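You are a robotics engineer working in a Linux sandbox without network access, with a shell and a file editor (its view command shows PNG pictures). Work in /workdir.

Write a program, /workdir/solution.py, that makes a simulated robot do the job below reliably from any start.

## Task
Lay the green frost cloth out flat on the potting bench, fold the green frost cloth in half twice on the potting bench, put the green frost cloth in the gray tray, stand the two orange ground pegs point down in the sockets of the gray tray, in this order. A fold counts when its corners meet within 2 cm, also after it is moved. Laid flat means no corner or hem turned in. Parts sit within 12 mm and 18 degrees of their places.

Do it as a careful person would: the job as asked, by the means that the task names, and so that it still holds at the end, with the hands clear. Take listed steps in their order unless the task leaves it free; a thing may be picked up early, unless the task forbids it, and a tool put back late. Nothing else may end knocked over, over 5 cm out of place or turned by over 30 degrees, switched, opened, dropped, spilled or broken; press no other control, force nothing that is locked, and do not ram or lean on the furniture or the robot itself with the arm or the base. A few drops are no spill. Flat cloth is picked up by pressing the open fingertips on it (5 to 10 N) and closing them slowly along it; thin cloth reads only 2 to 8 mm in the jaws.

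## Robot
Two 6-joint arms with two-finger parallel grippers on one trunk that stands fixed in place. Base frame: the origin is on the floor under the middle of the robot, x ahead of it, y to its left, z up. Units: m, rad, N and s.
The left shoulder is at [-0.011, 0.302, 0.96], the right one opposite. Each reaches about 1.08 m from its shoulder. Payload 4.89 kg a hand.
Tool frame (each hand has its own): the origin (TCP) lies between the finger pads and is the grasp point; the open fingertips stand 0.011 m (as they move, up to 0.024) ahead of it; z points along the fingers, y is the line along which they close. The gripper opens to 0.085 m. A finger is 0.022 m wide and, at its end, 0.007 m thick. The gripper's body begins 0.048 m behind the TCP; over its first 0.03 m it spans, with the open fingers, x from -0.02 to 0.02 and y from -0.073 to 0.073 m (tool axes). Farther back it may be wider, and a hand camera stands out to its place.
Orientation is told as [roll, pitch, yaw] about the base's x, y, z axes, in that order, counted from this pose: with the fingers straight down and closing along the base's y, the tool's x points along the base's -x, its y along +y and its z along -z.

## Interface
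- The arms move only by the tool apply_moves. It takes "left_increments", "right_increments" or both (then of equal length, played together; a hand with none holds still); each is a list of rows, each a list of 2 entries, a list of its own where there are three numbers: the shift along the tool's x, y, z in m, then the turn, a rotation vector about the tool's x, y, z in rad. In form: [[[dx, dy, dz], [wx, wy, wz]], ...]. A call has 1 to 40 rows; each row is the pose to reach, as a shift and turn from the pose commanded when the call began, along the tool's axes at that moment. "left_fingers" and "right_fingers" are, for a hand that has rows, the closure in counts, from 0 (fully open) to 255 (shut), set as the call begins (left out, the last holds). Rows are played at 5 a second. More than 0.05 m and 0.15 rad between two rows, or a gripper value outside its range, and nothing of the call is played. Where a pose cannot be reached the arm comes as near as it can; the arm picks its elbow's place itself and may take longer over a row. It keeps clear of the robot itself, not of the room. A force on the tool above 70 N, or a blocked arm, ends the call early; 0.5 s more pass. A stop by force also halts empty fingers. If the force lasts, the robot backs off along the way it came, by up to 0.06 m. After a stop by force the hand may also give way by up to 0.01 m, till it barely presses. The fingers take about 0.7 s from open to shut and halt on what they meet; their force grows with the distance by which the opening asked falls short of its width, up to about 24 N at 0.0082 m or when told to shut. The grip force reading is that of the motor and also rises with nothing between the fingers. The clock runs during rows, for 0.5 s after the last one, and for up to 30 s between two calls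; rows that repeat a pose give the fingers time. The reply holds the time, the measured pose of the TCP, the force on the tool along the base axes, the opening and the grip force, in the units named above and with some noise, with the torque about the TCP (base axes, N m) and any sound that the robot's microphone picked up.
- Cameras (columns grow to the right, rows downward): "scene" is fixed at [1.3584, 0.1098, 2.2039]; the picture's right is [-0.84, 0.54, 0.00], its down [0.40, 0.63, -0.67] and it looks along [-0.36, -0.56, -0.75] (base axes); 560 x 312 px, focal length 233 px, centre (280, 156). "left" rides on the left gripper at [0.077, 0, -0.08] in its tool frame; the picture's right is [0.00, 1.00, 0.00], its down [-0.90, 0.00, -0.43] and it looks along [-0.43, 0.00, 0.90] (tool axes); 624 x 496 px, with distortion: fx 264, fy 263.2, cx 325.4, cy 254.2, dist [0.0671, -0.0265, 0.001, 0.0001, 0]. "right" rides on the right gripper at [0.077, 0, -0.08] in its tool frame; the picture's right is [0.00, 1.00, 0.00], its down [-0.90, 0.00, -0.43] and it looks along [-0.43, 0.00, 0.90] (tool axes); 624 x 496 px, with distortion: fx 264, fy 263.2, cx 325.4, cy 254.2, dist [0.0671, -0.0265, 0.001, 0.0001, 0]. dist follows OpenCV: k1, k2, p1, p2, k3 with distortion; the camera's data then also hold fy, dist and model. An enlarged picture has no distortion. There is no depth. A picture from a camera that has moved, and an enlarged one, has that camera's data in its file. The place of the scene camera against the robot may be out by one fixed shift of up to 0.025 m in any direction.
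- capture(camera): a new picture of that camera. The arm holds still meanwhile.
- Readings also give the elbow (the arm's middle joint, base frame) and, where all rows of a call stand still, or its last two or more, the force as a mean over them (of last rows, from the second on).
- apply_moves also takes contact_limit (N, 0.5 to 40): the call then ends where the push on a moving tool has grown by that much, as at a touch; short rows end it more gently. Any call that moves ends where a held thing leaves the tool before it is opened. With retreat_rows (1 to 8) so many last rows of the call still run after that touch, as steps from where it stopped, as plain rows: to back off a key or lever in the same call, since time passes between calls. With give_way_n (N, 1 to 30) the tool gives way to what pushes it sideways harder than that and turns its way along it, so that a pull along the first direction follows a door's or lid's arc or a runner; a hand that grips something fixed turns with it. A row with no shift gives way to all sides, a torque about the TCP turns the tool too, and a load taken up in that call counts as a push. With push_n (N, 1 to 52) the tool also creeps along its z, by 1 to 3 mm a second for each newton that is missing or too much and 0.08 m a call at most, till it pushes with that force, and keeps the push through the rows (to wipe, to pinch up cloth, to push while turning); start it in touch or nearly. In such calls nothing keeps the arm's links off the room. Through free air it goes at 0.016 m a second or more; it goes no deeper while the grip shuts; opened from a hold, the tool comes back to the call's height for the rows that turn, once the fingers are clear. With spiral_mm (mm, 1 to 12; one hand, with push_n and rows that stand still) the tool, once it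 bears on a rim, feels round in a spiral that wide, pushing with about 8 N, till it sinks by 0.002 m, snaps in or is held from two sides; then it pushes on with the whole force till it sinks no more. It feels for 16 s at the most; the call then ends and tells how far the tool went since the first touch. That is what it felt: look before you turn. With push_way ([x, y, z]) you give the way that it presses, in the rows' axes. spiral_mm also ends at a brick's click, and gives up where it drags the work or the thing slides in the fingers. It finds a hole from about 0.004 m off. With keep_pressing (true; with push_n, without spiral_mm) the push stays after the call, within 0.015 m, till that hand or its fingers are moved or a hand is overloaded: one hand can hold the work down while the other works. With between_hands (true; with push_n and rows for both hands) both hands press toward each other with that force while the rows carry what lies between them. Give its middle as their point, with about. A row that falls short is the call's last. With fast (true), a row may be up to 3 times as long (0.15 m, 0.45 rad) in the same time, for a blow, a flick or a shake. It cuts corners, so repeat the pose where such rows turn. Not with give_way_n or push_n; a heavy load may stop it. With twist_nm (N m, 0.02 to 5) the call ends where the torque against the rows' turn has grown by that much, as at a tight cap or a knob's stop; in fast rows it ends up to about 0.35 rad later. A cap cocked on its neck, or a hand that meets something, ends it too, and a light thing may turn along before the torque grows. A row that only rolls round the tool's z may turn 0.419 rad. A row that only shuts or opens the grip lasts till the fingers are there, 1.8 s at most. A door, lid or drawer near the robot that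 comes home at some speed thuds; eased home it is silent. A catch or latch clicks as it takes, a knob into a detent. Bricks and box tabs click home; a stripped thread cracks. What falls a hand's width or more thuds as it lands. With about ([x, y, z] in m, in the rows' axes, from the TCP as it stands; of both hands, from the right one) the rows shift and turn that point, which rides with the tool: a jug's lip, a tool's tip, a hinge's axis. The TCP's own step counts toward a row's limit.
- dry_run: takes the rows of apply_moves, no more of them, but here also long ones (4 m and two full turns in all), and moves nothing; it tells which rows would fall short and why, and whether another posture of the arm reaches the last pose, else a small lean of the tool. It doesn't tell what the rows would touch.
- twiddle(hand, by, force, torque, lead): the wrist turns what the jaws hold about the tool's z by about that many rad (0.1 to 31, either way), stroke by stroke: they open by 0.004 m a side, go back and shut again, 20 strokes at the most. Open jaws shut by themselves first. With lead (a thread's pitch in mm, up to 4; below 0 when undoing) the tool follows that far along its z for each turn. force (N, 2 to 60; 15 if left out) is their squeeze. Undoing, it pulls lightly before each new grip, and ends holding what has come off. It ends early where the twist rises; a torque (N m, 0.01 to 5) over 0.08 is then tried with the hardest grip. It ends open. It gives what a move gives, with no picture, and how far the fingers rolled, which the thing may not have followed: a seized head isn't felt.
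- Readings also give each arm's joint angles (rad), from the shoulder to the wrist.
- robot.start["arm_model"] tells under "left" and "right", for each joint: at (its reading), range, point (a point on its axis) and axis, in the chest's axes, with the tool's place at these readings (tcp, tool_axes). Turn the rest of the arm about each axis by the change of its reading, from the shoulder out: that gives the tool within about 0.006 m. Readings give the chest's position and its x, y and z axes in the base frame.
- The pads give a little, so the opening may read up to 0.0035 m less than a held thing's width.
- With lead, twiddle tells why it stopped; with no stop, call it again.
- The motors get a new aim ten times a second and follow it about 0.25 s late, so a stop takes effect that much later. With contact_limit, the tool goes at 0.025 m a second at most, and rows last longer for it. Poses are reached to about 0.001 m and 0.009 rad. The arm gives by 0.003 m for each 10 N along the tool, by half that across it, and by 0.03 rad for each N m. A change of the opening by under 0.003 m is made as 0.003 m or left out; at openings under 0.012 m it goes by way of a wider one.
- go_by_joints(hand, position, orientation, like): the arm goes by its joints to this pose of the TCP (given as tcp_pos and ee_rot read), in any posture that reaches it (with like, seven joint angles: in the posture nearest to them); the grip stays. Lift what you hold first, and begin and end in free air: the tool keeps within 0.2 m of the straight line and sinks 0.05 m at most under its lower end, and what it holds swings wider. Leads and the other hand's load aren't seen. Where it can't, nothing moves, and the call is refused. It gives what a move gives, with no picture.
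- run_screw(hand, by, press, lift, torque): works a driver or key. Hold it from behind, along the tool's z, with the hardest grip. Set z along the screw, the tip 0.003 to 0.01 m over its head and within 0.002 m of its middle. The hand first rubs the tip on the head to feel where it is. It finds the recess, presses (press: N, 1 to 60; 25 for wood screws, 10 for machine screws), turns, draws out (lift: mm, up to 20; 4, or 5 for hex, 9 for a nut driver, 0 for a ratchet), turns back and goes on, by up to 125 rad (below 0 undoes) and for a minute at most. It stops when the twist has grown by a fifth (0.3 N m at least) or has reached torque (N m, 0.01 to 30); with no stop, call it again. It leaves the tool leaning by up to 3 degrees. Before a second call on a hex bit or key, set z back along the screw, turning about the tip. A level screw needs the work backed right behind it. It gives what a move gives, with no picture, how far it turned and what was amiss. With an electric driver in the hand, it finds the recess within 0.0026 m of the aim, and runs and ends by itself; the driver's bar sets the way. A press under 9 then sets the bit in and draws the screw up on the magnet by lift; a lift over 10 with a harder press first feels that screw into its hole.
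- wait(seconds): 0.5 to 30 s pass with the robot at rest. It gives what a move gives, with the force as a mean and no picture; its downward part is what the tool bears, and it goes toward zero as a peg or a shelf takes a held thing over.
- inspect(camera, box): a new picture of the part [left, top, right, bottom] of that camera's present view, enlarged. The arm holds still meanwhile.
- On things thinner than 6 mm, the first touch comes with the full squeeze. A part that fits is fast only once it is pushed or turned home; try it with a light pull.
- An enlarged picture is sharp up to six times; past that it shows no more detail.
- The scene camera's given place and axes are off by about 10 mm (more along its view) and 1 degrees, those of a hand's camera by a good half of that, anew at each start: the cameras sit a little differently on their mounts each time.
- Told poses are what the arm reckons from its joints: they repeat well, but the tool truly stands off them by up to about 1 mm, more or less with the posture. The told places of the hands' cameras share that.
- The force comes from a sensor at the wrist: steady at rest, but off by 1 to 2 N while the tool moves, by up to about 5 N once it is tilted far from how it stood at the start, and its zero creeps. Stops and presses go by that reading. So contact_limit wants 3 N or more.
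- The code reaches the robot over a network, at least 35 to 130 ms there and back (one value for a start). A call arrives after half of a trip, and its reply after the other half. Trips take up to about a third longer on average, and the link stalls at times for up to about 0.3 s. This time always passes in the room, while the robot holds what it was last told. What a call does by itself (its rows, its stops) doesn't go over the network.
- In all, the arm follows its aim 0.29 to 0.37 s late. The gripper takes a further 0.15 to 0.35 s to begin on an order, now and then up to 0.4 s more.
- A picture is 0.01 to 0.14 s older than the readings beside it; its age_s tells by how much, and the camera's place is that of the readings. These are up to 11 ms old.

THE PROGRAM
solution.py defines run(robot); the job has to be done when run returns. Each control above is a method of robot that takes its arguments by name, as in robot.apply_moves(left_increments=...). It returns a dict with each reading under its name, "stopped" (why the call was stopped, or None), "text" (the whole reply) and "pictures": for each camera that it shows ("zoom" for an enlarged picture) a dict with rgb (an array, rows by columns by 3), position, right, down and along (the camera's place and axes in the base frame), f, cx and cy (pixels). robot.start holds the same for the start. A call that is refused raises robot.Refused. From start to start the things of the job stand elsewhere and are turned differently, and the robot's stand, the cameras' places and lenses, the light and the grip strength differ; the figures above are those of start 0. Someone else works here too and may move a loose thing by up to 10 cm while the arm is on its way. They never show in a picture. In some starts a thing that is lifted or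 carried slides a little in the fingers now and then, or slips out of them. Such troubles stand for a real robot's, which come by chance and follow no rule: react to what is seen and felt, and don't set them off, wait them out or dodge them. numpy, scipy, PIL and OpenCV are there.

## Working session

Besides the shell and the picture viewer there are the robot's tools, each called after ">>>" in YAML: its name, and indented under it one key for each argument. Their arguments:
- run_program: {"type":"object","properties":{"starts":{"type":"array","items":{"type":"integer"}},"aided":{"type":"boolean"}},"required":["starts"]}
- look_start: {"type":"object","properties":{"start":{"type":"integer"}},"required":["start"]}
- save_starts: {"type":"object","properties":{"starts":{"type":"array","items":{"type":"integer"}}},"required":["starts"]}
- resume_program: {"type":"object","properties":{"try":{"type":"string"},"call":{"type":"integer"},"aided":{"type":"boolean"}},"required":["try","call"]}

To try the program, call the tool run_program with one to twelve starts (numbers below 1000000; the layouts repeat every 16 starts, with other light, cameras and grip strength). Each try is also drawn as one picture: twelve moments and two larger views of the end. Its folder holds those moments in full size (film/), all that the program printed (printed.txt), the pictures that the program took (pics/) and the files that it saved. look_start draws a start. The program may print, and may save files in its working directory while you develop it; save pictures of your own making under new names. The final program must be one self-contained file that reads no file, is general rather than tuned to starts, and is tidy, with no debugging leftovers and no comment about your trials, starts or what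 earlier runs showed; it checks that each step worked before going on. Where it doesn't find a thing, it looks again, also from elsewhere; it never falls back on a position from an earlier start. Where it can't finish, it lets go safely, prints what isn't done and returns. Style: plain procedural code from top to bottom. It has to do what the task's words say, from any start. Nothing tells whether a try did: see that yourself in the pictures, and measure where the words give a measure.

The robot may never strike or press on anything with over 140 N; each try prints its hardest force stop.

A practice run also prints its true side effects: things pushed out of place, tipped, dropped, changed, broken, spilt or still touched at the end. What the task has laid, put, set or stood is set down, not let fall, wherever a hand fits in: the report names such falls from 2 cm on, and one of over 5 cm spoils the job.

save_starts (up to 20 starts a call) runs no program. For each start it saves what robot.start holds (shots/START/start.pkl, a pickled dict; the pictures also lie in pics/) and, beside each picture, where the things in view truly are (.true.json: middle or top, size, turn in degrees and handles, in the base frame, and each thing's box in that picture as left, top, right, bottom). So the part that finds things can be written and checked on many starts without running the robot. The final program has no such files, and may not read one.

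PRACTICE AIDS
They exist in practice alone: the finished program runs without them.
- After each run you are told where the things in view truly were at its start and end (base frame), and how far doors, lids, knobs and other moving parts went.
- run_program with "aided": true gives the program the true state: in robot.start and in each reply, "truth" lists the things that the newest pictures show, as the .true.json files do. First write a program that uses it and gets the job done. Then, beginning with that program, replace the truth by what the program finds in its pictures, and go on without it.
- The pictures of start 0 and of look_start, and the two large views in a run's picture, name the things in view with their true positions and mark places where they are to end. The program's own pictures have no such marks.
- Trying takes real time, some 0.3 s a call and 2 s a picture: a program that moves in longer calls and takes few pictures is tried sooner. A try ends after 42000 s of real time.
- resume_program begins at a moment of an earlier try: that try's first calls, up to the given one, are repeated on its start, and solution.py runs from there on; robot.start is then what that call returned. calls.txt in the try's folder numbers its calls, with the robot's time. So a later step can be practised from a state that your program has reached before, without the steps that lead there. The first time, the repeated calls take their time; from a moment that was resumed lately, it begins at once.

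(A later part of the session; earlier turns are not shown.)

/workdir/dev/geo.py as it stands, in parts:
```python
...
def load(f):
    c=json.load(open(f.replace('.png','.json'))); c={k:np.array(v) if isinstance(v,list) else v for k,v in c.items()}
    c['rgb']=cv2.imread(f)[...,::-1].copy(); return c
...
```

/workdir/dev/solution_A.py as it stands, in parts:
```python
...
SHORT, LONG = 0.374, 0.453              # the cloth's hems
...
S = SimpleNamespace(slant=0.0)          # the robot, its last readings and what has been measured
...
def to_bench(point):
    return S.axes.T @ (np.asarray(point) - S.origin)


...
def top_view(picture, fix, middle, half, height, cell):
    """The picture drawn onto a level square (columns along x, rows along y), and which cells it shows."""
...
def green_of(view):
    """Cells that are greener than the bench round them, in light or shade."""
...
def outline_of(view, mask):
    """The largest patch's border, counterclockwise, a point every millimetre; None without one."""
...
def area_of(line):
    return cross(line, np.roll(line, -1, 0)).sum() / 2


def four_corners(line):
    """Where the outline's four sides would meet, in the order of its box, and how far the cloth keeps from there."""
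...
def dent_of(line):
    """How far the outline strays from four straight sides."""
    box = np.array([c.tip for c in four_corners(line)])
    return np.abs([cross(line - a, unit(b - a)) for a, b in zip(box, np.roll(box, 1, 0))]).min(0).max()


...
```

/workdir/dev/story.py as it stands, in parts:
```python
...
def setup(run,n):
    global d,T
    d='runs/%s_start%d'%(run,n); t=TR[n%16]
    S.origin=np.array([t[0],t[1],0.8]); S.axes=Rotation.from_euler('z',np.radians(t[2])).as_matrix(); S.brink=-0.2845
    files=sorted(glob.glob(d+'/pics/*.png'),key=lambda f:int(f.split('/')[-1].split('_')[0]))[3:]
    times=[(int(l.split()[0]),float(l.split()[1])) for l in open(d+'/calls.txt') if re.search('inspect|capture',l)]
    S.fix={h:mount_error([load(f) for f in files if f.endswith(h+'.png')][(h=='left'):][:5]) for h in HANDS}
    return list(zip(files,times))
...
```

```bash
cd /workdir; sed -n 1,420p dev/core.py
```

```text
"""Lay the frost cloth flat, fold it in half twice, put it in the tray and stand the two pegs in the tray's sockets.

Places are told in the bench's frame, which the survey measures: its origin is on the bench under the tray's middle,
x points away from the robot, y to the left and z up. A hand's pose is (x, y, z, yaw, tilt, roll).
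"""

from collections import defaultdict
from itertools import product
from types import SimpleNamespace

import cv2
import numpy as np
from scipy.ndimage import gaussian_filter1d, maximum_filter1d
from scipy.optimize import least_squares
from scipy.spatial.distance import cdist
from scipy.spatial.transform import Rotation

HANDS = ("left", "right")
DOWN = np.diag([-1.0, 1.0, -1.0])       # the tool's axes with the fingers straight down
TIP = 0.024                             # how far the shut fingertips stand ahead of the TCP
SWIFT = 0.1                             # the row length for empty hands
FINGERS_ROW = 318                       # where the fingers begin in a hand's picture

EDGE, FAR, SIDE = -0.264, 0.138, -0.195  # the near, far and left bounds of the free part of the bench
RIGHTWARD = np.array([0.0, -1.0])
DRAG = np.array([0.914, -0.407])        # the way that hanging cloth is drawn onto the bench
BOTTLE = np.array([(0.048, -0.763, 0.05), (0.048, -0.763, 0.1), (0.048, -0.763, 0.15),
                   (0.042, -0.748, 0.21), (0.07, -0.82, 0.21)])
RIM = 0.063                             # the height of the tray's rim and of its sockets' mouths
SOCKET = (-0.157, 0.06)                 # the left socket, from the tray's middle

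SHORT, LONG = 0.374, 0.453              # the cloth's hems
PLUMB = np.pi / 2                       # the slope of cloth that hangs straight down
SLANT = 0.9                             # how a hand leans to take corners by their faces
APART = {"left": 0.25, "right": 0.55}   # how the wrists lean outward when the hands are close together
PATIENCE = 5400                         # the time after which the cloth is not begun anew

S = SimpleNamespace(slant=0.0)          # the robot, its last readings and what has been measured


class Unfinished(Exception):
    """A step could not be done."""


# ---------------------------------------------------------------- geometry

def unit(v):
    return np.asarray(v, float) / np.linalg.norm(v)


def heading(v):
    return np.arctan2(v[1], v[0])


def along(angle):
    return np.array([np.cos(angle), np.sin(angle)])


def wrap(angle):
    return (angle + np.pi) % (2 * np.pi) - np.pi


def cross(a, b):
    return a[..., 0] * b[..., 1] - a[..., 1] * b[..., 0]


def to_bench(point):
    return S.axes.T @ (np.asarray(point) - S.origin)


def set_frame(origin, yaw):
    """Work in the frame with this origin and yaw from now on."""
    S.origin, S.axes = np.array(origin, float), Rotation.from_euler("z", yaw).as_matrix()
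    S.shoulder = {h: to_bench(np.add(S.robot.start["chest position"], S.robot.start["arm_model"][h]["point"][0]))
                  for h in HANDS}
    S.aim = {}
    for hand in HANDS:
        take_bearings(hand, 0.0)


def take_bearings(hand, yaw_near):
    """Make the pose that a hand has the one that it is meant to have."""
    place, axes = tool(hand)
    roll, pitch, yaw = Rotation.from_matrix(axes @ DOWN).as_euler("xyz")
    S.aim[hand] = np.array([*place, yaw_near + wrap(yaw - yaw_near), -pitch, roll])


def tool(hand):
    axes = Rotation.from_euler("xyz", S.now[hand + "_ee_rot"]).as_matrix() @ DOWN
    return to_bench(S.now[hand + "_tcp_pos"]), S.axes.T @ axes


def attitude(yaw=0.0, tilt=0.0, roll=0.0):
    return Rotation.from_euler("xyz", [roll, -tilt, yaw]).as_matrix() @ DOWN


def leaning(yaw, tilt, roll, swing):
    """An attitude's angles after the wrist has swung toward a level direction by as much as that is long."""
    axes = Rotation.from_rotvec([-swing[1], swing[0], 0]).as_matrix() @ attitude(yaw, tilt, roll)
    roll, pitch, turned = Rotation.from_matrix(axes @ DOWN).as_euler("xyz")
    return yaw + wrap(turned - yaw), -pitch, roll


def arm_span(hand, place, axes):
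    """How far upper arm and forearm must stretch for a tool pose, and the arm's bearing."""
    wrist = place - 0.242 * axes[:, 2] - S.shoulder[hand]
    offset = -0.134 if hand == "left" else 0.134
    bearing = heading(wrist) - np.arcsin(np.clip(offset / np.hypot(*wrist[:2]), -1, 1))
    side = np.array([*along(bearing + np.pi / 2), 0])
    return np.linalg.norm(wrist - offset * side - 0.1 * unit(np.cross(axes[:, 2], side))), bearing


def bearing_to(hand, spot):
    return arm_span(hand, np.array([*spot[:2], 0.0]), DOWN)[1]


def skeleton(hand, place, axes):
    """Points along the middle of an arm's links for a tool pose."""
    span, bearing = arm_span(hand, place, axes)
    side = np.array([*along(bearing + np.pi / 2), 0])
    base, offset, centre = S.shoulder[hand], (-0.134 if hand == "left" else 0.134) * side, place - 0.242 * axes[:, 2]
    wrist = centre - 0.1 * unit(np.cross(axes[:, 2], side))
    way, run = unit(wrist - offset - base), min(0.425, (span ** 2 + 0.425 ** 2 - 0.392 ** 2) / (2 * span))
    elbow = base + run * way + np.sqrt(0.425 ** 2 - run ** 2) * np.cross(way, side)
    joints = [base, base + offset, elbow + offset, elbow, wrist - offset, wrist, centre, place + axes @ [0.03, 0, -0.07]]
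    return np.concatenate([np.linspace(a, b, 10) for a, b in zip(joints, joints[1:])])


def strain(hand, place, axes):
    """By how much a tool pose is too far out, too near the arm's base or too near the bottle, and where to lean."""
    links, (span, bearing) = skeleton(hand, place, axes), arm_span(hand, place, axes)
    outward = np.array([*along(bearing), (place - links[0])[2]])
    cramped = max(0.18 - cdist(links[60:], links[:20]).min(), 0.2 - np.hypot(*(links[60] - links[0])[:2]), 0.161 - span)
    return max((span - 0.805, outward), (cramped, (links[0] - place) * [1, 1, 0]),
               (0.105 - cdist(links[30:], BOTTLE).min(), np.array([0, -1, 0])), key=lambda pair: pair[0])


def reaching(hand, pose, most=1.6):
    """The tool's place and axes for a pose, leaning about the fingertips as far as the arm demands."""
    axes, options = attitude(*pose[3:]), []
    tips = pose[:3] + TIP * axes[:, 2]
    for _ in np.arange(0, most, 0.03):
        place = tips - TIP * axes[:, 2]
        excess, way = strain(hand, place, axes)
        options.append((excess, place, axes))
        if excess < 0:
            break
        axes = Rotation.from_rotvec(0.03 * unit(np.cross(axes[:, 2], way))).as_matrix() @ axes
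    return min(options, key=lambda option: option[0])[1:]


def clearance(poses):
    """The least distance between the two arms' links, with the hands at these poses or else where they are."""
    return cdist(*(skeleton(h, *reaching(h, np.array(poses.get(h, S.aim[h]), float))) for h in HANDS)).min()


def within_reach(hand, pose):
    """Whether a hand can take a pose just as it is given."""
    return strain(hand, np.array(pose[:3]), attitude(*pose[3:]))[0] < 0 and abs(pose[3] - bearing_to(hand, pose)) < 2.8


def farthest(hand, y, z, lean):
    """How far over the bench a hand gets along a line, leaning by no more than so much."""
    for x in np.arange(0.2, EDGE, -0.01):
        if strain(hand, *reaching(hand, np.array([x, y, z + TIP, 0, 0, 0]), lean))[0] < 0:
            break
    return x


# ------------------------------------------------------------------ motion

def act(name, **args):
    reply = getattr(S.robot, name)(**args)
    if "left_tcp_pos" in reply:
        S.now = reply
    return reply


def between(hand, start, end, share):
    """A pose part of the way from one to another, passing wide of the arm's base."""
    pose, base = start + share * (end - start), S.shoulder[hand][:2]
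    radius = max(np.linalg.norm(pose[:2] - base), min(0.3, *(np.linalg.norm(p[:2] - base) for p in (start, end))))
    return np.array([*(base + radius * unit(pose[:2] - base)), *pose[2:]])


def move(step=0.045, fingers=None, settle=0, limit=None, returning=False, **ways):
    """Lead hands through poses (x, y, z, yaw, tilt, roll); what is None or left out stays.

    A limit, in newtons, ends the way at a touch. True if the hands arrived undisturbed.
    """
    pace, origin = max(1.0, step / 0.045), {h: [tuple(S.aim[h])] for h in ways}
    rows = {h: [tool(h)] for h in ways}
    for leg in zip(*ways.values()):
        ends = {h: np.array([old if new is None else new for old, new in zip(S.aim[h], [*pose] + [None] * 6)])
                for h, pose in zip(ways, leg)}
        count = max(max(np.linalg.norm((ends[h] - S.aim[h])[:3]) / step,
                        np.linalg.norm((ends[h] - S.aim[h])[3:]) / (0.13 * pace)) for h in ways)
        for share in [*np.linspace(0, 1, int(count) + 2)[1:], 1.0][:None if pace > 1 and count > 0.1 else -1]:
            poses = {h: reaching(h, between(h, S.aim[h], ends[h], share)) for h in ways}
            gaps = {h: (place - rows[h][-1][0], Rotation.from_matrix(rows[h][-1][1].T @ axes).as_rotvec())
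                    for h, (place, axes) in poses.items()}
            parts = 1 + int(max(max(np.linalg.norm(shift) / 0.048, np.linalg.norm(turn) / 0.14)
                                for shift, turn in gaps.values()) / pace)
            for hand, (shift, turn) in gaps.items():
                for _ in range(parts):
                    place, axes = rows[hand][-1]
                    rows[hand].append((place + shift / parts, axes @ Rotation.from_rotvec(turn / parts).as_matrix()))
        S.aim.update(ends)
    rows = {h: way + way[-1:] * settle for h, way in rows.items()}
    for first in range(0, len(next(iter(rows.values()))) - 1, 39):
        args = {"fast": True} if pace > 1 else {"contact_limit": limit} if limit else {}
        for hand, way in rows.items():
            place, axes = way[first]
            args[hand + "_increments"] = [[(axes.T @ (p - place)).tolist(),
                                           Rotation.from_matrix(axes.T @ a).as_rotvec().tolist()]
                                          for p, a in way[first + 1:first + 40]]
            if fingers is not None:
                args[hand + "_fingers"] = fingers
        reply = act("apply_moves", **args)
        if reply["stopped"] or max(np.linalg.norm(tool(h)[0] - rows[h][:first + 40][-1][0]) for h in ways) > 0.012:
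            for hand in ways:
                take_bearings(hand, S.aim[hand][3])
            if "other arm" in reply["text"] and not returning:
                move(returning=True, **origin)
            return False
    return True


def can_go(hand, *poses):
    """Whether the robot says that a hand gets through these poses just as they are given."""
    place, axes = tool(hand)
    rows = [[(axes.T @ (pose[:3] - place)).tolist(), Rotation.from_matrix(axes.T @ attitude(*pose[3:])).as_rotvec().tolist()]
            for pose in np.array(poses)]
    return "short" not in S.robot.dry_run(**{hand + "_increments": rows})["text"]


def radius(hand):
    """How far a hand is from its arm's base. Near its base an arm is stiff."""
    return np.linalg.norm(S.aim[hand][:2] - S.shoulder[hand][:2])


def touch(hand, pose):
    """Go toward a pose till the hand meets something, the slower the stiffer the arm is; True if it did."""
    return not move(**{hand: [pose]}, step=np.interp(radius(hand), (0.3, 0.55), (0.002, 0.006)), limit=4)


def rise(hand, heights, **options):
    """Go straight up by these heights, counted from the commanded pose."""
    up = tool(hand)[1][2]
    act("apply_moves", **{hand + "_increments": [[(up * h).tolist(), [0, 0, 0]] for h in heights]}, **options)
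    take_bearings(hand, S.aim[hand][3])


def load_on(hand):
    return S.now[hand + "_force"][2]


def press(hand, zero, load=0.0):
    """Lower or raise a hand that touches something, bit by bit, till its load is a few newtons over a zero."""
    for _ in range(7):
        if np.interp(radius(hand), (0.35, 0.6), (2.5, 5)) < load < 14:
            break
        rise(hand, [np.sign(load - 8) * np.interp(radius(hand), (0.3, 0.6), (0.0005, 0.002))])
        load = load_on(hand) - zero; D.f.append('p%.0f' % load)
    take_bearings(hand, S.aim[hand][3])


def other(hand):
    return HANDS[hand == "left"]


def parked(hand):
    """A pose for an idle hand, out of the other's way."""
    x, y = S.shoulder[hand][:2]
    spot = (max(x + 0.15, -0.45), min(y + 0.42, 0.67)) if hand == "left" else (max(x + 0.32, -0.25), -0.8)
    return (*spot, 0.36, 0.0, 0.0, 0.0)


def lift(hand, height):
    """The waypoint straight above a hand that is at least so high."""
    return None, None, max(S.aim[hand][2], height)


def park(hand):
    if np.linalg.norm(S.aim[hand] - parked(hand)) > 0.01:
        move(**{hand: [lift(hand, 0.2), parked(hand)]}, step=SWIFT, fingers=0)


def grip(hands, fingers, rows=2):
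    args = {}
    for hand in hands:
        args[hand + "_increments"] = [[[0, 0, 0], [0, 0, 0]]] * rows
        args[hand + "_fingers"] = fingers
    act("apply_moves", **args)


def counts(opening):
    return int(round(255 * (1 - opening / 0.0853)))


# ------------------------------------------------------------------ seeing

def camera(picture, fix):
    """Place and axes of the camera in the working frame, with its mount's error taken out."""
    axes = S.axes.T @ np.array([picture["right"], picture["down"], picture["along"]]).T
    return to_bench(picture["position"]) + axes @ fix[:3], axes @ Rotation.from_rotvec(fix[3:]).as_matrix()


def project(picture, fix, points):
    place, axes = camera(picture, fix)
    seen = (points - place) @ axes
    x, y = (np.clip(seen[..., i] / np.maximum(seen[..., 2], 1e-3), -1.5, 1.5) for i in (0, 1))
    k1, k2, p1, p2, k3 = picture.get("dist", np.zeros(5))
    r = x * x + y * y
    radial = 1 + k1 * r + k2 * r ** 2 + k3 * r ** 3
    x, y = x * radial + 2 * p1 * x * y + p2 * (r + 2 * x * x), y * radial + p1 * (r + 2 * y * y) + 2 * p2 * x * y
    return np.stack([picture["cx"] + picture["f"] * x, picture["cy"] + picture.get("fy", picture["f"]) * y], -1)


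def top_view(picture, fix, middle, half, height, cell):
    """The picture drawn onto a level square (columns along x, rows along y), and which cells it shows."""
    ticks = np.arange(-half, half, cell)
    x, y = np.meshgrid(middle[0] + ticks, middle[1] + ticks)
    pixels = project(picture, fix, np.dstack([x, y, np.full_like(x, height)])).astype(np.float32)
    rgb = cv2.remap(np.ascontiguousarray(picture["rgb"]), pixels, None, cv2.INTER_CUBIC)
    shown = (pixels > 1).all(-1) & (pixels < np.array(picture["rgb"].shape[1::-1]) - 2).all(-1)
    return SimpleNamespace(rgb=rgb, shown=shown, pixels=pixels, corner=np.array(middle[:2]) - half, cell=cell, x=x, y=y)


def logs_of(view):
    return np.log(cv2.GaussianBlur(view.rgb.astype(np.float32), (0, 0), 1.0) + 6).transpose(2, 0, 1)


def green_of(view):
    """Cells that are greener than the bench round them, in light or shade."""
    red, green, blue = logs_of(view)
    tint = green - (red + blue) / 2
    ground = np.median(np.append(tint[view.shown & (tint < 0.12)], 0.02))
    mask = ((tint > ground + 0.075) & (green > red - 0.05) & view.shown).astype(np.uint8)
    return cv2.morphologyEx(cv2.medianBlur(mask, 3), cv2.MORPH_CLOSE, np.ones((3, 3)))


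def outline_of(view, mask):
    """The largest patch's border, counterclockwise, a point every millimetre; None without one."""
    borders = cv2.findContours(mask, cv2.RETR_EXTERNAL, cv2.CHAIN_APPROX_NONE)[0]
    border = max(borders, key=cv2.contourArea, default=None)
    if border is None or cv2.contourArea(border) * view.cell ** 2 < 0.0004:
        return None
    line = gaussian_filter1d(border[:, 0] * view.cell + view.corner, 1.0, axis=0, mode="wrap")
    line = line if cross(line, np.roll(line, -1, 0)).sum() > 0 else line[::-1]
    length = np.concatenate([[0], np.cumsum(np.linalg.norm(np.diff(line, axis=0), axis=1))])
    return np.stack([np.interp(np.arange(0, length[-1], 0.001), length, line[:, i]) for i in (0, 1)], 1)


def straight_run(line):
    """How many millimetres of a line run straight from its start."""
    for length in range(10, min(len(line) // 2, 600), 5):
        if np.abs(cross(line[:length] - line[0], unit(line[length] - line[0]))).max() > 0.0012 + 0.000025 * length:
            break
    return length


def corners_of(line):
    """The outline's points that may be corners of the cloth, with their inward direction and a merit."""
    back, ahead = line - np.roll(line, 16, 0), np.roll(line, -16, 0) - line
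    turn = np.arctan2(cross(back, ahead), (back * ahead).sum(1))
    found = []
    for index in np.flatnonzero((turn > 0.9) & (turn == maximum_filter1d(turn, 25, mode="wrap"))):
        onward = np.roll(line, -index, 0)
        sides = onward[4:], onward[::-1][3:]
        a, b = (unit(side[12:20].mean(0) - side[:8].mean(0)) for side in sides)
        angle = np.arctan2(cross(a, b), a @ b)
        if not 0.3 < angle < 2.4:
            continue
        tip = sides[0][:20].mean(0) + a * cross(sides[1][:20].mean(0) - sides[0][:20].mean(0), b) / cross(a, b)
        blunt = np.linalg.norm(line - tip, axis=1).min() * np.tan(angle / 2)
        runs = [straight_run(side) / 1000 for side in sides]
        merit = -abs(angle - 1.55) / 0.25 - max(0, blunt - 0.0012) / 0.001 + np.log(min(*runs, 0.08) / 0.02)
        place = tip if blunt < 0.003 and angle > 1.1 else line[index]
        found.append(SimpleNamespace(place=place, inward=unit(a + b), merit=merit))
    return found


def orange_of(view):
    red, green, blue = logs_of(view)
    return np.minimum(red - blue, 3 * (red - green)) * view.shown


def pegs_in(view):
    """The orange pegs lying in a view, each with its middle and the way its point shows. Sunlight makes them pale."""
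    orange = orange_of(view) * (1 + (view.rgb[..., 0] / np.float32(255)) ** 8)
    orange = cv2.resize(orange, None, fx=view.cell / 0.002, fy=view.cell / 0.002, interpolation=cv2.INTER_AREA)

    def stands_out(way, *spots):
        shifts = np.array(spots) @ [way, (-way[1], way[0])] / 0.002
        inner, *outer = (cv2.warpAffine(orange, np.float32([[1, 0, -x], [0, 1, -y]]), orange.shape[::-1]) for x, y in shifts)
        return np.tanh((inner - np.max(outer, axis=0, initial=0.3)) / 0.06)

    best, angles = np.zeros_like(orange), np.zeros_like(orange)
    for angle in np.arange(120) * np.pi / 60:
        shaft = sum(stands_out(along(angle), (run, 0), (run, 0.012), (run, -0.012)) for run in np.linspace(-0.02, 0.035, 5)) / 5
        head = sum(stands_out(along(angle), (-0.04, side), (-0.022, 1.2 * side), (-0.056, side), (-0.04, 2.2 * side))
                   for side in (0.009, -0.009)) / 2
        merit = cv2.GaussianBlur(np.minimum(shaft, (shaft + head) / 2), (0, 0), 1.0)
        best, angles = np.maximum(best, merit), np.where(merit > best, angle, angles)
    return [SimpleNamespace(place=view.corner + 0.002 * cell[::-1] + 0.001 - view.cell / 2, way=along(angles[tuple(cell)]))
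            for cell in np.argwhere((best > 0.88) & (best == cv2.dilate(best, np.ones((13, 13)))))]


def shade_of(view):
    """A function that gives the view's brightness, on a logarithmic scale, at places."""
    shade = np.log(cv2.cvtColor(view.rgb, cv2.COLOR_RGB2GRAY).astype(np.float32) + 10)
    shade = cv2.GaussianBlur(shade, (0, 0), 0.0006 / view.cell)
    return lambda points: cv2.remap(shade, ((points - view.corner) / view.cell).astype(np.float32), None,
                                    cv2.INTER_LINEAR, borderMode=cv2.BORDER_REPLICATE)


def rings_in(view):
    """Places that look like a socket's mouth in a view drawn at its height, with their merits, the best first."""
    at, grid = shade_of(view), np.dstack([view.x, view.y])
```

```bash
cd /workdir; sed -n 420,700p dev/core.py; cat dev/t38.py; cat dev/story.py
```

```text
    at, grid = shade_of(view), np.dstack([view.x, view.y])
    rings = sum(np.tanh((at(grid + 0.012 * way) - at(grid + 0.0085 * way)) / 0.2)
                for way in along(np.arange(16) * np.pi / 8).T) / 16 * view.shown
    rings = cv2.GaussianBlur(rings.astype(np.float32), (0, 0), 0.0007 / view.cell)
    peaks = (rings == cv2.dilate(rings, np.ones((15, 15)))) & (rings > 0.35)
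    return sorted(zip(grid[peaks], rings[peaks]), key=lambda ring: -ring[1])[:25]


def tray_in(view):
    """The tray's middle, yaw and sockets in a view drawn at the height of its rim; None if it does not show."""
    at, rings, best = shade_of(view), rings_in(view), (1.45, None)
    for left, left_merit in rings:
        for right, right_merit in rings:
            if abs(np.linalg.norm(left - right) - 2 * SOCKET[1]) < 0.006:
                across = unit(left - right)
                ahead = np.array([across[1], -across[0]])
                middle = (left + right) / 2 - SOCKET[0] * ahead
                walls = middle + np.array([np.outer(np.linspace(-0.13, 0.0, 30), ahead) + side * 0.122 * across
                                           for side in (1, -1)])
                rim = np.tanh(np.ptp([at(walls + shift * across) for shift in np.linspace(-0.004, 0.004, 7)], axis=0) / 0.3)
                merit = min(left_merit, right_merit) + rim.mean(1).min()
                if merit > best[0] and ahead[0] > 0.7:
                    best = merit, SimpleNamespace(middle=middle, yaw=heading(ahead), sockets=[left, right])
    return best[1]


def landmarks(picture):
    """Distinct spots on the bench in a picture: their rays in the camera's axes, looks and bearings."""
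    place, axes = camera(picture, np.zeros(6))
    view = top_view(picture, np.zeros(6), place, 1.3 * place[2], 0.0, place[2] / 300)
    usable = (cv2.erode(view.shown.astype(np.uint8), np.ones((9, 9))) > 0) & (view.pixels[..., 1] < FINGERS_ROW)
    usable &= (view.x > EDGE) & (view.x < 0.2) & (view.y > -0.75)
    keys, looks = cv2.SIFT_create(2000, contrastThreshold=0.006).detectAndCompute(
        cv2.cvtColor(view.rgb, cv2.COLOR_RGB2GRAY), usable.astype(np.uint8))
    spots = np.array([[*((np.array(k.pt) - 0.25) * view.cell + view.corner), 0] for k in keys]).reshape(-1, 3)
    return SimpleNamespace(spots=spots, rays=(spots - place) @ axes, looks=looks, angles=np.radians([k.angle for k in keys]))


def mount_error(pictures):
    """The camera's shift and turn on its mount that make the pictures agree."""
    marks, pairs = [landmarks(p) for p in pictures], []
    for i, a in enumerate(marks):
        for j, b in enumerate(marks[:i]):
            if min(len(a.spots), len(b.spots)) > 1:
                same = np.array([(m.queryIdx, m.trainIdx) for m, n in cv2.BFMatcher().knnMatch(a.looks, b.looks, k=2)
                                 if m.distance < 0.8 * n.distance], int).reshape(-1, 2).T
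                same = same[:, (np.linalg.norm(a.spots[same[0]] - b.spots[same[1]], axis=1) < 0.04)
                            & (np.cos(a.angles[same[0]] - b.angles[same[1]]) > 0.9)]
                pairs.append(((i, a.rays[same[0]]), (j, b.rays[same[1]])))

    def misses(fix):
        cameras, gaps = [camera(p, fix) for p in pictures], [0.05 * fix]
        for pair in pairs:
            ends = []
            for index, rays in pair:
                place, rays = cameras[index][0], rays @ cameras[index][1].T
                ends.append(place[:2] - rays[:, :2] * place[2] / rays[:, 2:])
            gaps.append((ends[0] - ends[1]).ravel())
        return np.concatenate(gaps)

    fix = np.zeros(6)
    for scale in (0.01, 0.003, 0.001, 0.0005):
        fix = least_squares(misses, fix, loss="cauchy", f_scale=scale, x_scale=0.01).x
    return fix


def snap(hand):
    return act("capture", camera=hand)["pictures"][hand]


def lens_now(hand):
    """The data of a hand's camera as it stands."""
    place, axes = tool(hand)
    return dict(S.lens[hand], position=S.origin + S.axes @ (place + axes @ S.mount[hand][0]),
                **dict(zip(("right", "down", "along"), (S.axes @ axes @ S.mount[hand][1]).T)))


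def enlarged(hand, middle, half, height, lowest=FINGERS_ROW):
    """A sharp picture of a level square, from where the hand stands."""
    lens = lens_now(hand)
    pixels = project(lens, S.fix[hand], np.array([[middle[0] + a, middle[1] + b, height]
                                                  for a in (-half, 0, half) for b in (-half, 0, half)]))
    low, high = np.maximum(pixels.min(0), 0), np.minimum(pixels.max(0), [lens["rgb"].shape[1], lowest])
    return act("inspect", camera=hand, box=[int(v) for v in (*low, *high)])["pictures"]["zoom"]


def zoom(hand, middle, half, height=0.002, cell=0.001, lowest=FINGERS_ROW):
    return top_view(enlarged(hand, middle, half, height, lowest), S.fix[hand], middle, half, height, cell)


def eye_pose(hand, eye, *angles):
    """The pose that puts the hand's camera at a place."""
    return (*(np.array(eye) - attitude(*angles) @ S.mount[hand][0]), *angles, *[0] * (3 - len(angles)))


# ------------------------------------------------------------------ survey

def wake(robot):
    S.robot, S.now = robot, robot.start
    set_frame((0, 0, 0.8), 0.0)
    S.lens = {h: robot.start["pictures"][h] for h in HANDS}
    S.fix = {h: np.zeros(6) for h in HANDS}
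    S.mount = {}
    for hand in HANDS:
        (place, axes), (eye, eye_axes) = tool(hand), camera(S.lens[hand], S.fix[hand])
        S.mount[hand] = axes.T @ (eye - place), axes.T @ eye_axes


def find_kit():
    """Take the bench's frame roughly from the two pegs, seen from high above."""
    for ahead, aside, yaw in ((0.5, 0.0, 0.0), (0.6, 0.15, 0.3), (0.42, -0.15, -0.3), (0.65, -0.1, 0.0)):
        move(left=[(ahead, aside + 0.25, 0.47, yaw)], right=[(ahead, aside - 0.3, 0.47, yaw)], fingers=0, settle=1)
        for hand in HANDS:
            pegs = pegs_in(top_view(snap(hand), S.fix[hand], (0.6, 0.0), 0.8, 0.022, 0.002))
            for a in pegs:
                for b in pegs:
                    gap = b.place - a.place
                    if 0.1 < np.linalg.norm(gap) < 0.18 and a.way @ b.way < -0.9 and cross(a.place, gap) > 0:
                        yaw = heading(gap) - np.pi / 2
                        set_frame((*((a.place + b.place) / 2 + 0.227 * along(yaw)), S.origin[2]), yaw)
                        return
    raise Unfinished("the pegs and the tray were not found")


def survey():
    """Measure the bench's height and edge, the cameras' mounts and the tray, whose middle becomes the frame's origin."""
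    find_kit()
    move(left=[(-0.21, 0.2, 0.3, 0.0), (None, None, 0.055)], right=[(-0.05, -0.45, 0.4, 0.0), ()], fingers=255)
    if not touch("left", (None, None, -0.02)):
        raise Unfinished("the bench was not felt")
    S.origin[2] += tool("left")[0][2] - TIP
    S.aim["left"][2] = TIP
    move(left=[(None, None, 0.25)])
    eyes = {"left": (-0.2, 0.06, 0.32), "right": (-0.1, -0.45, 0.32)}
    pictures = {h: [] for h in HANDS}
    for angles in ((1.0, -0.2, 0.0), (0.0, -0.2, 0.4), (0.0, -0.2, -0.4), (-0.9, -0.2, 0.0), (0.0, 0.1, 0.0)):
        move(**{h: [eye_pose(h, eyes[h], *angles)] for h in HANDS}, fingers=0, settle=2)
        for hand in HANDS:
            pictures[hand].append(snap(hand))
    for hand in HANDS:
        S.fix[hand] = mount_error(pictures[hand])
        note('fix', hand, (S.fix[hand] * 1000).round(1))
    tray = find_tray()
    set_frame(S.origin + S.axes @ [*tray.middle, 0], heading(S.axes[:, 0]) + tray.yaw)
    S.tray, S.brink = SimpleNamespace(middle=np.zeros(2), yaw=0.0), feel_edge()


def feel_edge():
    """Where the bench's front face is, by a touch with the side of the shut fingertips."""
    park("right")
    move(left=[lift("left", 0.15), (EDGE - 0.035, SIDE - 0.04, 0.1, 0.0, 0.0, 0.0), (None, None, TIP - 0.012)], fingers=255)
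    if not touch("left", (EDGE + 0.02,)):
        raise Unfinished("the bench's edge was not felt")
    brink = tips_of("left")[0] + 0.011
    note('brink', round(brink, 4), S.now['left_force'])
    move(left=[(brink - 0.02,), lift("left", 0.15)])
    return brink


def find_tray():
    """The tray as the left hand sees it, from one place after another, since the hand's shadow may blur a socket."""
    for x, y, z, yaw in ((-0.2, 0.0, 0.32, 0.0), (-0.26, 0.0, 0.36, 0.0), (-0.17, 0.06, 0.36, 0.4), (-0.25, -0.05, 0.42, -0.3),
                         (-0.22, 0.1, 0.3, 0.0)):
        move(left=[eye_pose("left", (x, y, z), yaw, 0.0)], fingers=0, settle=1)
        tray = tray_in(zoom("left", (-0.1, 0.0), 0.2, RIM, 0.0007))
        if tray:
            return tray
    raise Unfinished("the tray was not found")


# ------------------------------------------------------------------- cloth

def look_over(hand, eye, near, far):
    """Bring a hand's camera to a place, or as far toward it as the arm gets, with a stretch of the bench in view."""
    for x in np.arange(eye[0], -0.5, -0.02):
        pose = eye_pose(hand, (x, *eye[1:]), 0.0, np.arctan2(np.array([near, far]) - x, eye[2]).mean() - 0.18)
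        if within_reach(hand, pose):
            break
    move(**{hand: [lift(hand, 0.15), pose]}, step=SWIFT, fingers=0, settle=1)


def overview():
    """The cloth's outline, seen by the right hand from above the free part of the bench."""
    for y, height, half in ((-0.45, 0.52, 0.36), (-0.35, 0.6, 0.5), (-0.55, 0.58, 0.5)):
        look_over("right", (max(-0.12, S.shoulder["right"][0] + 0.45), y, height), -0.3, 0.22)
        view = zoom("right", (-0.04, y - 0.02), half)
        line = outline_of(view, green_of(view) * ((view.x < -0.01) | (view.y > -0.725)) * (view.x < 0.25))
        shown('over', view, line)
        if line is not None and len(line) > 100:
            return line
    raise Unfinished("the cloth was not found")


def roomy(spot, yaw, tilt, level):
    """Whether the hand and its camera stay clear of the bench, the kit and the things beyond the free part."""
    tips, axes = np.array([*spot, level]), attitude(yaw, tilt)
    x, y, z = tips + axes @ [0.1, 0, -0.104]
    body = tips + np.array([(a, b, -c) for a in (-0.03, 0.03) for b in (-0.06, 0.06) for c in (0.075, 0.1, 0.13)]) @ axes.T
    in_tray = (np.abs(body) < (0.15, 0.13, RIM + 0.008)).all(1).any() and not level
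    return z > (0.1 if y > -0.16 else 0.06) and not (in_tray or x > -0.04 and y < -0.7 or x > 0.15 and y > -0.25)


def pinch_attitude(hand, spots, closing, yaw_near=None, level=0.0):
    """Yaw and tilt, with level fingertips, that reach some spots and close as nearly as may be along a direction."""
    bearing, options = bearing_to(hand, spots[0]), []
    for half_turn in (0, np.pi):
        for skew in np.arange(-8, 9) / 10:
            yaw = bearing + wrap(heading(closing) - np.pi / 2 + half_turn + skew - bearing)
            for tilt in np.arange(-8, 4) / 10:
                cost = 2 * abs(skew) + abs(tilt) + 0.15 * abs(yaw - (bearing if yaw_near is None else yaw_near))
                options.append((cost, yaw, tilt))
    for _, yaw, tilt in sorted(options):
        if (roomy(spots[0], yaw, tilt, level)
                and all(within_reach(hand, tips_at(spot, z, yaw, tilt)) for spot in spots for z in (0.0, 0.03))
                and all(clearance({hand: tips_at(spots[0], z, yaw, tilt)}) > 0.175 for z in (0.0, 0.1))):
            return yaw, tilt
    return None


def tips_at(spot, height, yaw, tilt, roll=0.0):
    """The pose that has the shut fingertips at a height over a spot."""
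    return (*(np.array([*spot, height]) - TIP * attitude(yaw, tilt, roll)[:, 2]), yaw, tilt, roll)


def tips_of(hand):
    place, axes = tool(hand)
    return place + TIP * axes[:, 2]


def holds(hand):
    return 0.0008 < S.now[hand + "_opening"] < 0.02


def ahead_at(opening):
    """How far the fingertips stand ahead of the TCP."""
    return TIP - 0.057 + np.sqrt(0.057 ** 2 - (opening / 2 - 0.0063) ** 2)


def standing(spot, height, opening, yaw, tilt, roll):
    """The pose that has the point between the fingertips over a spot and their lowest edge at a height."""
    axes = attitude(yaw, tilt, roll)
    drop = 0.011 * abs(axes[2, 0]) + (opening / 2 + 0.007) * abs(axes[2, 1])
    return (*(np.array([*spot, height + drop]) - ahead_at(opening) * axes[:, 2]), yaw, tilt, roll)


def hold_at(hand, place, inward, depth, yaw_near=None, level=0.0):
    """How a hand may pinch the cloth so far inward of a place; None if it cannot."""
    stance = pinch_attitude(hand, [place + share * depth * inward for share in (0.45, 1.0)], inward, yaw_near, level)
    return stance and SimpleNamespace(spot=place[:2] + depth * inward, depth=depth, yaw=stance[0], tilt=stance[1],
                                      side=np.sign(along(stance[0] + np.pi / 2) @ inward))


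def pinch(hand, hold, roll=0.07, level=0.0):
    """Press the open fingertips on the cloth, close them along it and lift a little; tells the opening.

    The roll lowers the outer finger, for an edge. A stiff arm closes the fingers bit by bit and eases off.
    """
    stance, wide = (hold.yaw, hold.tilt, roll * hold.side), min(2 * hold.depth + 0.01, 0.062) if roll else 0.045
    way = [lift(hand, level + 0.1)] + [tips_at(hold.spot, level + z, *stance) for z in (0.08, 0.015)]
    move(**{hand: way}, fingers=counts(wide), settle=1)
    zero = load_on(hand); D.f = []
    touch(hand, tips_at(hold.spot, -0.015, *stance))
    press(hand, zero)
    if wide > 0.055 or radius(hand) < 0.58:
        for opening in (0.7 * wide + 0.003, 0.4 * wide + 0.008, 0.02, 0.016, 0.0125):
            grip([hand], counts(opening), rows=1)
            load = load_on(hand) - zero; D.f.append(round(load))
            if load > 9:
                rise(hand, [min(0.00013 * (load - 4), 0.004)])
        rise(hand, [0.001])
    rise(hand, [0, 0.008, 0.016], **{hand + "_fingers": 255})
    note('   pinch', hand, hold.depth, S.now[hand + "_opening"], near(hand), *D.f)
    return S.now[hand + "_opening"]
exec(open('/workdir/dev/mock.py').read().split("if __name__")[0])
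import pickle
L=pickle.load(open('dev/ls.pkl','rb'))
for n in (1,9,0,5):
    begin(n); side=SIDE-0.06
    end=min(0.06,farthest("left",side-0.02,0.3,1.0)); height=np.interp(end,(-0.06,0.06),(0.36,0.26))
    print('L',n,'end %.2f h %.2f'%(end,height))
    C={}
    for t,line in L.items():
        alike=sorted((c for c in corners_of(line) if c.inward@[1.0,-1.0]>1.1),key=lambda c:c.place[0])
        C[t]=[c for c in [end_of(line,[1.0,-1.0])]+alike]
    if n==1: print({t:[(c.place.round(2).tolist(),round(float(c.merit))) for c in v] for t,v in C.items()})
    for turn in (-1.25,np.pi/2):
        S.turn={'left':turn,'right':0.0}
        p=by_hem(np.array([0.0,side-0.02]),RIGHTWARD,0.34,[(end,height-0.07,1.8)])['left'][0]
        o=[]
        for y,z in ((side+0.05,height-0.08),(-0.17,height-0.08),(-0.14,height-0.08),(-0.11,height-0.08),(-0.17,height-0.03),(-0.14,height-0.03)):
            S.aim['left']=np.array([p[0],y,z,*p[3:]])
            o.append('%.2f,%.2f:'%(y,z)+''.join('U' if any(usable(c) for c in v) else '-' for v in C.values()))
        print('  turn %.1f'%turn,' '.join(o))
import sys,glob,re; sys.path.insert(0,'dev')
exec(open('dev/solution_A.py').read())
from geo import load,TR
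def setup(run,n):
    global d,T
    d='runs/%s_start%d'%(run,n); t=TR[n%16]
    S.origin=np.array([t[0],t[1],0.8]); S.axes=Rotation.from_euler('z',np.radians(t[2])).as_matrix(); S.brink=-0.2845
    files=sorted(glob.glob(d+'/pics/*.png'),key=lambda f:int(f.split('/')[-1].split('_')[0]))[3:]
    times=[(int(l.split()[0]),float(l.split()[1])) for l in open(d+'/calls.txt') if re.search('inspect|capture',l)]
    S.fix={h:mount_error([load(f) for f in files if f.endswith(h+'.png')][(h=='left'):][:5]) for h in HANDS}
    return list(zip(files,times))
def overviews(P):
    for f,(c,t) in P:
        if 'zoom' not in f: continue
        import json
        e=to_bench(json.load(open(f[:-3]+'json'))['position'])
        if e[2]>0.48 and e[1]<-0.3:
            p=load(f); v=top_view(p,S.fix['right'],(-0.04,-0.47),0.36,0.002,0.001)
            line=outline_of(v,green_of(v)*((v.x<-0.01)|(v.y>-0.725))*(v.x<0.25))
            yield c,t,v,line
if __name__=='__main__':
    P=setup(sys.argv[1],int(sys.argv[2])); a,b=map(float,sys.argv[3:5]); W=int(sys.argv[5]); tiles=[]; o=[]
    for c,t,v,line in overviews([p for p in P if a<=p[1][1]<=b]):
        im=v.rgb[60:,60:-110].transpose(1,0,2)[::-1,::-1]; im=cv2.resize(im,(W,int(W*im.shape[0]/im.shape[1])),interpolation=cv2.INTER_AREA)
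        s=area_of(line)/SHORT/LONG if line is not None else 0
        cv2.putText(im,'%d %.2f'%(t,s),(2,11),0,0.4,(255,0,0),1); tiles.append(im)
        if s>0.88: o.append('%d %.2f g%s d%d x%d%s'%(t,s,[round(k.gap*1000) for k in four_corners(line)],dent_of(line)*1000,line[:,0].min()*1000,' FLAT'*bool(lies_flat(line))))
    k=1500//W
    while len(tiles)%k: tiles.append(tiles[0]*0)
    cv2.imwrite('dev/m.png',np.vstack([np.hstack(tiles[i:i+k]) for i in range(0,len(tiles),k)])[...,::-1])
    print(' | '.join(o).replace(', ',','))
```

```bash
cd /workdir; ls -d runs/111*/* | head -30; d=$(ls -d runs/111*/*137* | head -1); echo $d; ls $d; tail -5 $d/calls.txt | cut -c1-300; nproc; uptime
```

```text
runs/111_start128/calls.txt
runs/111_start128/film
runs/111_start128/film.png
runs/111_start128/pics
runs/111_start128/printed.txt
runs/111_start128/solution.py
runs/111_start129/calls.txt
runs/111_start129/film
runs/111_start129/film.png
runs/111_start129/pics
runs/111_start129/printed.txt
runs/111_start129/solution.py
runs/111_start130/calls.txt
runs/111_start130/film
runs/111_start130/film.png
runs/111_start130/pics
runs/111_start130/printed.txt
runs/111_start130/solution.py
runs/111_start131/calls.txt
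runs/111_start131/film
runs/111_start131/film.png
runs/111_start131/pics
runs/111_start131/printed.txt
runs/111_start131/solution.py
runs/111_start132/calls.txt
runs/111_start132/film
runs/111_start132/film.png
runs/111_start132/pics
runs/111_start132/printed.txt
runs/111_start132/solution.py

__pycache__
dev
old
pics
runs
shots
solution.py
start0
2
 20:13:01 up 10:03,  0 users,  load average: 0.46, 0.33, 0.14ls: cannot access 'runs/111*/*137*': No such file or directory
tail: cannot open '/calls.txt' for reading: No such file or directory
```

```bash
cd /workdir; for n in 128 129 130 131 132 133 134 135 136 137 138 139; do echo -n "$n L$((n%16)) "; tail -1 runs/111_start$n/calls.txt | cut -c1-120; done; cat dev/t35.py; grep -n "dry_run" runs/111_start137/calls.txt | cut -c1-60 | awk '{print $1,$2}' | tr '\n' ';'
```

```text
128 L0 659 1339.2 s inspect
129 L1 2754 5514.1 s apply_moves
130 L2 380 778.6 s inspect
131 L3 815 1740.3 s inspect
132 L4 283 564.4 s inspect
133 L5 322 664.1 s inspect
134 L6 375 811.7 s inspect
135 L7 237 470.9 s inspect
136 L8 266 530.4 s inspect
137 L9 462 914.6 s inspect
138 L10 337 689.3 s inspect
139 L11 2679 5449.9 s apply_moves
import sys; sys.argv=sys.argv[:1]
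exec(open('dev/story.py').read().split("if __name__")[0])
tiles=[]
for n in (129,139,137,128,131,133):
    P=setup('111',n)
    dry=[int(l.split()[0]) for l in open(d+'/calls.txt') if 'dry_run' in l]
    for f,(c,t) in P:
        if c+1 in dry:
            p=load(f); e=to_bench(p['position'])
            if e[1]>-0.18: continue
            v=top_view(p,S.fix['left'],(-0.28,e[1]-0.02),0.05,0.002,0.00047)
            im=v.rgb.transpose(1,0,2)[::-1,::-1].copy()
            cv2.putText(im,'%d t%d y%.3f'%(n,t,e[1]),(2,11),0,0.4,(255,0,0),1); tiles.append(im)
k=7
while len(tiles)%k: tiles.append(tiles[0]*0)
cv2.imwrite('dev/m.png',np.vstack([np.hstack(tiles[i:i+k]) for i in range(0,len(tiles),k)])[...,::-1])
316:316 641.6;380:380 760.2;399:399 790.0;427:427 846.2;446:446 882.3;
```

```bash
cd /workdir; cat > dev/t39.py <<'E'
import sys; sys.argv=sys.argv[:1]
exec(open('dev/story.py').read().split("if __name__")[0])
tiles=[]
for n in (137,128,130,131,132,133,134,135,136,138):
    P=setup('111',n)
    for f,(c,t) in P:
        if 'zoom' not in f: continue
        import json
        e=to_bench(json.load(open(f[:-3]+'json'))['position'])
        if abs(e[2]-0.4)<0.012 and abs(e[1])<0.03:
            p=load(f)
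            best=None
            v=top_view(p,S.fix['left'],(0,0),0.17,0.025,0.0006)
            line=outline_of(v,green_of(v))
            if line is None: continue
            print(n,t,'%.3f'%(area_of(line)/(SHORT*LONG/4)),[round(k.gap*1000) for k in four_corners(line)],round(dent_of(line)*1000), line.min(0).round(3),line.max(0).round(3))
            im=cv2.resize(v.rgb.transpose(1,0,2)[::-1,::-1].copy(),(370,370),interpolation=cv2.INTER_AREA)
            cv2.putText(im,'%d t%d'%(n,t),(2,11),0,0.4,(255,0,0),1); tiles.append(im)
k=4
while len(tiles)%k: tiles.append(tiles[0]*0)
cv2.imwrite('dev/m.png',np.vstack([np.hstack(tiles[i:i+k]) for i in range(0,len(tiles),k)])[...,::-1])
E
time python3 dev/t39.py
```

```text
137 832.1 1.094 [6, 2, 2, 1] 5 [-0.15  -0.104] [0.112 0.118]
128 1206.1 1.051 [4, 2, 0, 0] 3 [-0.117 -0.095] [0.137 0.119]
130 709.2 1.003 [3, 3, 1, 3] 2 [-0.115 -0.093] [0.118 0.107]
131 512.4 0.936 [4, 3, 3, 30] 23 [-0.119 -0.089] [0.122 0.103]
131 514.0 0.935 [4, 2, 3, 30] 23 [-0.12  -0.088] [0.121 0.103]
132 495.8 0.996 [3, 3, 4, 3] 3 [-0.123 -0.092] [0.117 0.108]
133 596.3 0.948 [8, 6, 7, 7] 12 [-0.113 -0.092] [0.133 0.113]
134 740.9 0.995 [2, 3, 1, 4] 3 [-0.12  -0.093] [0.118 0.11 ]
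135 401.5 0.998 [4, 2, 2, 1] 4 [-0.124 -0.096] [0.118 0.108]
136 462.5 1.001 [5, 4, 2, 1] 4 [-0.115 -0.094] [0.122 0.108]
138 620.1 0.990 [4, 4, 3, 0] 3 [-0.112 -0.093] [0.124 0.107]
real	0m31.893s
user	0m31.267s
sys	0m2.292s
```

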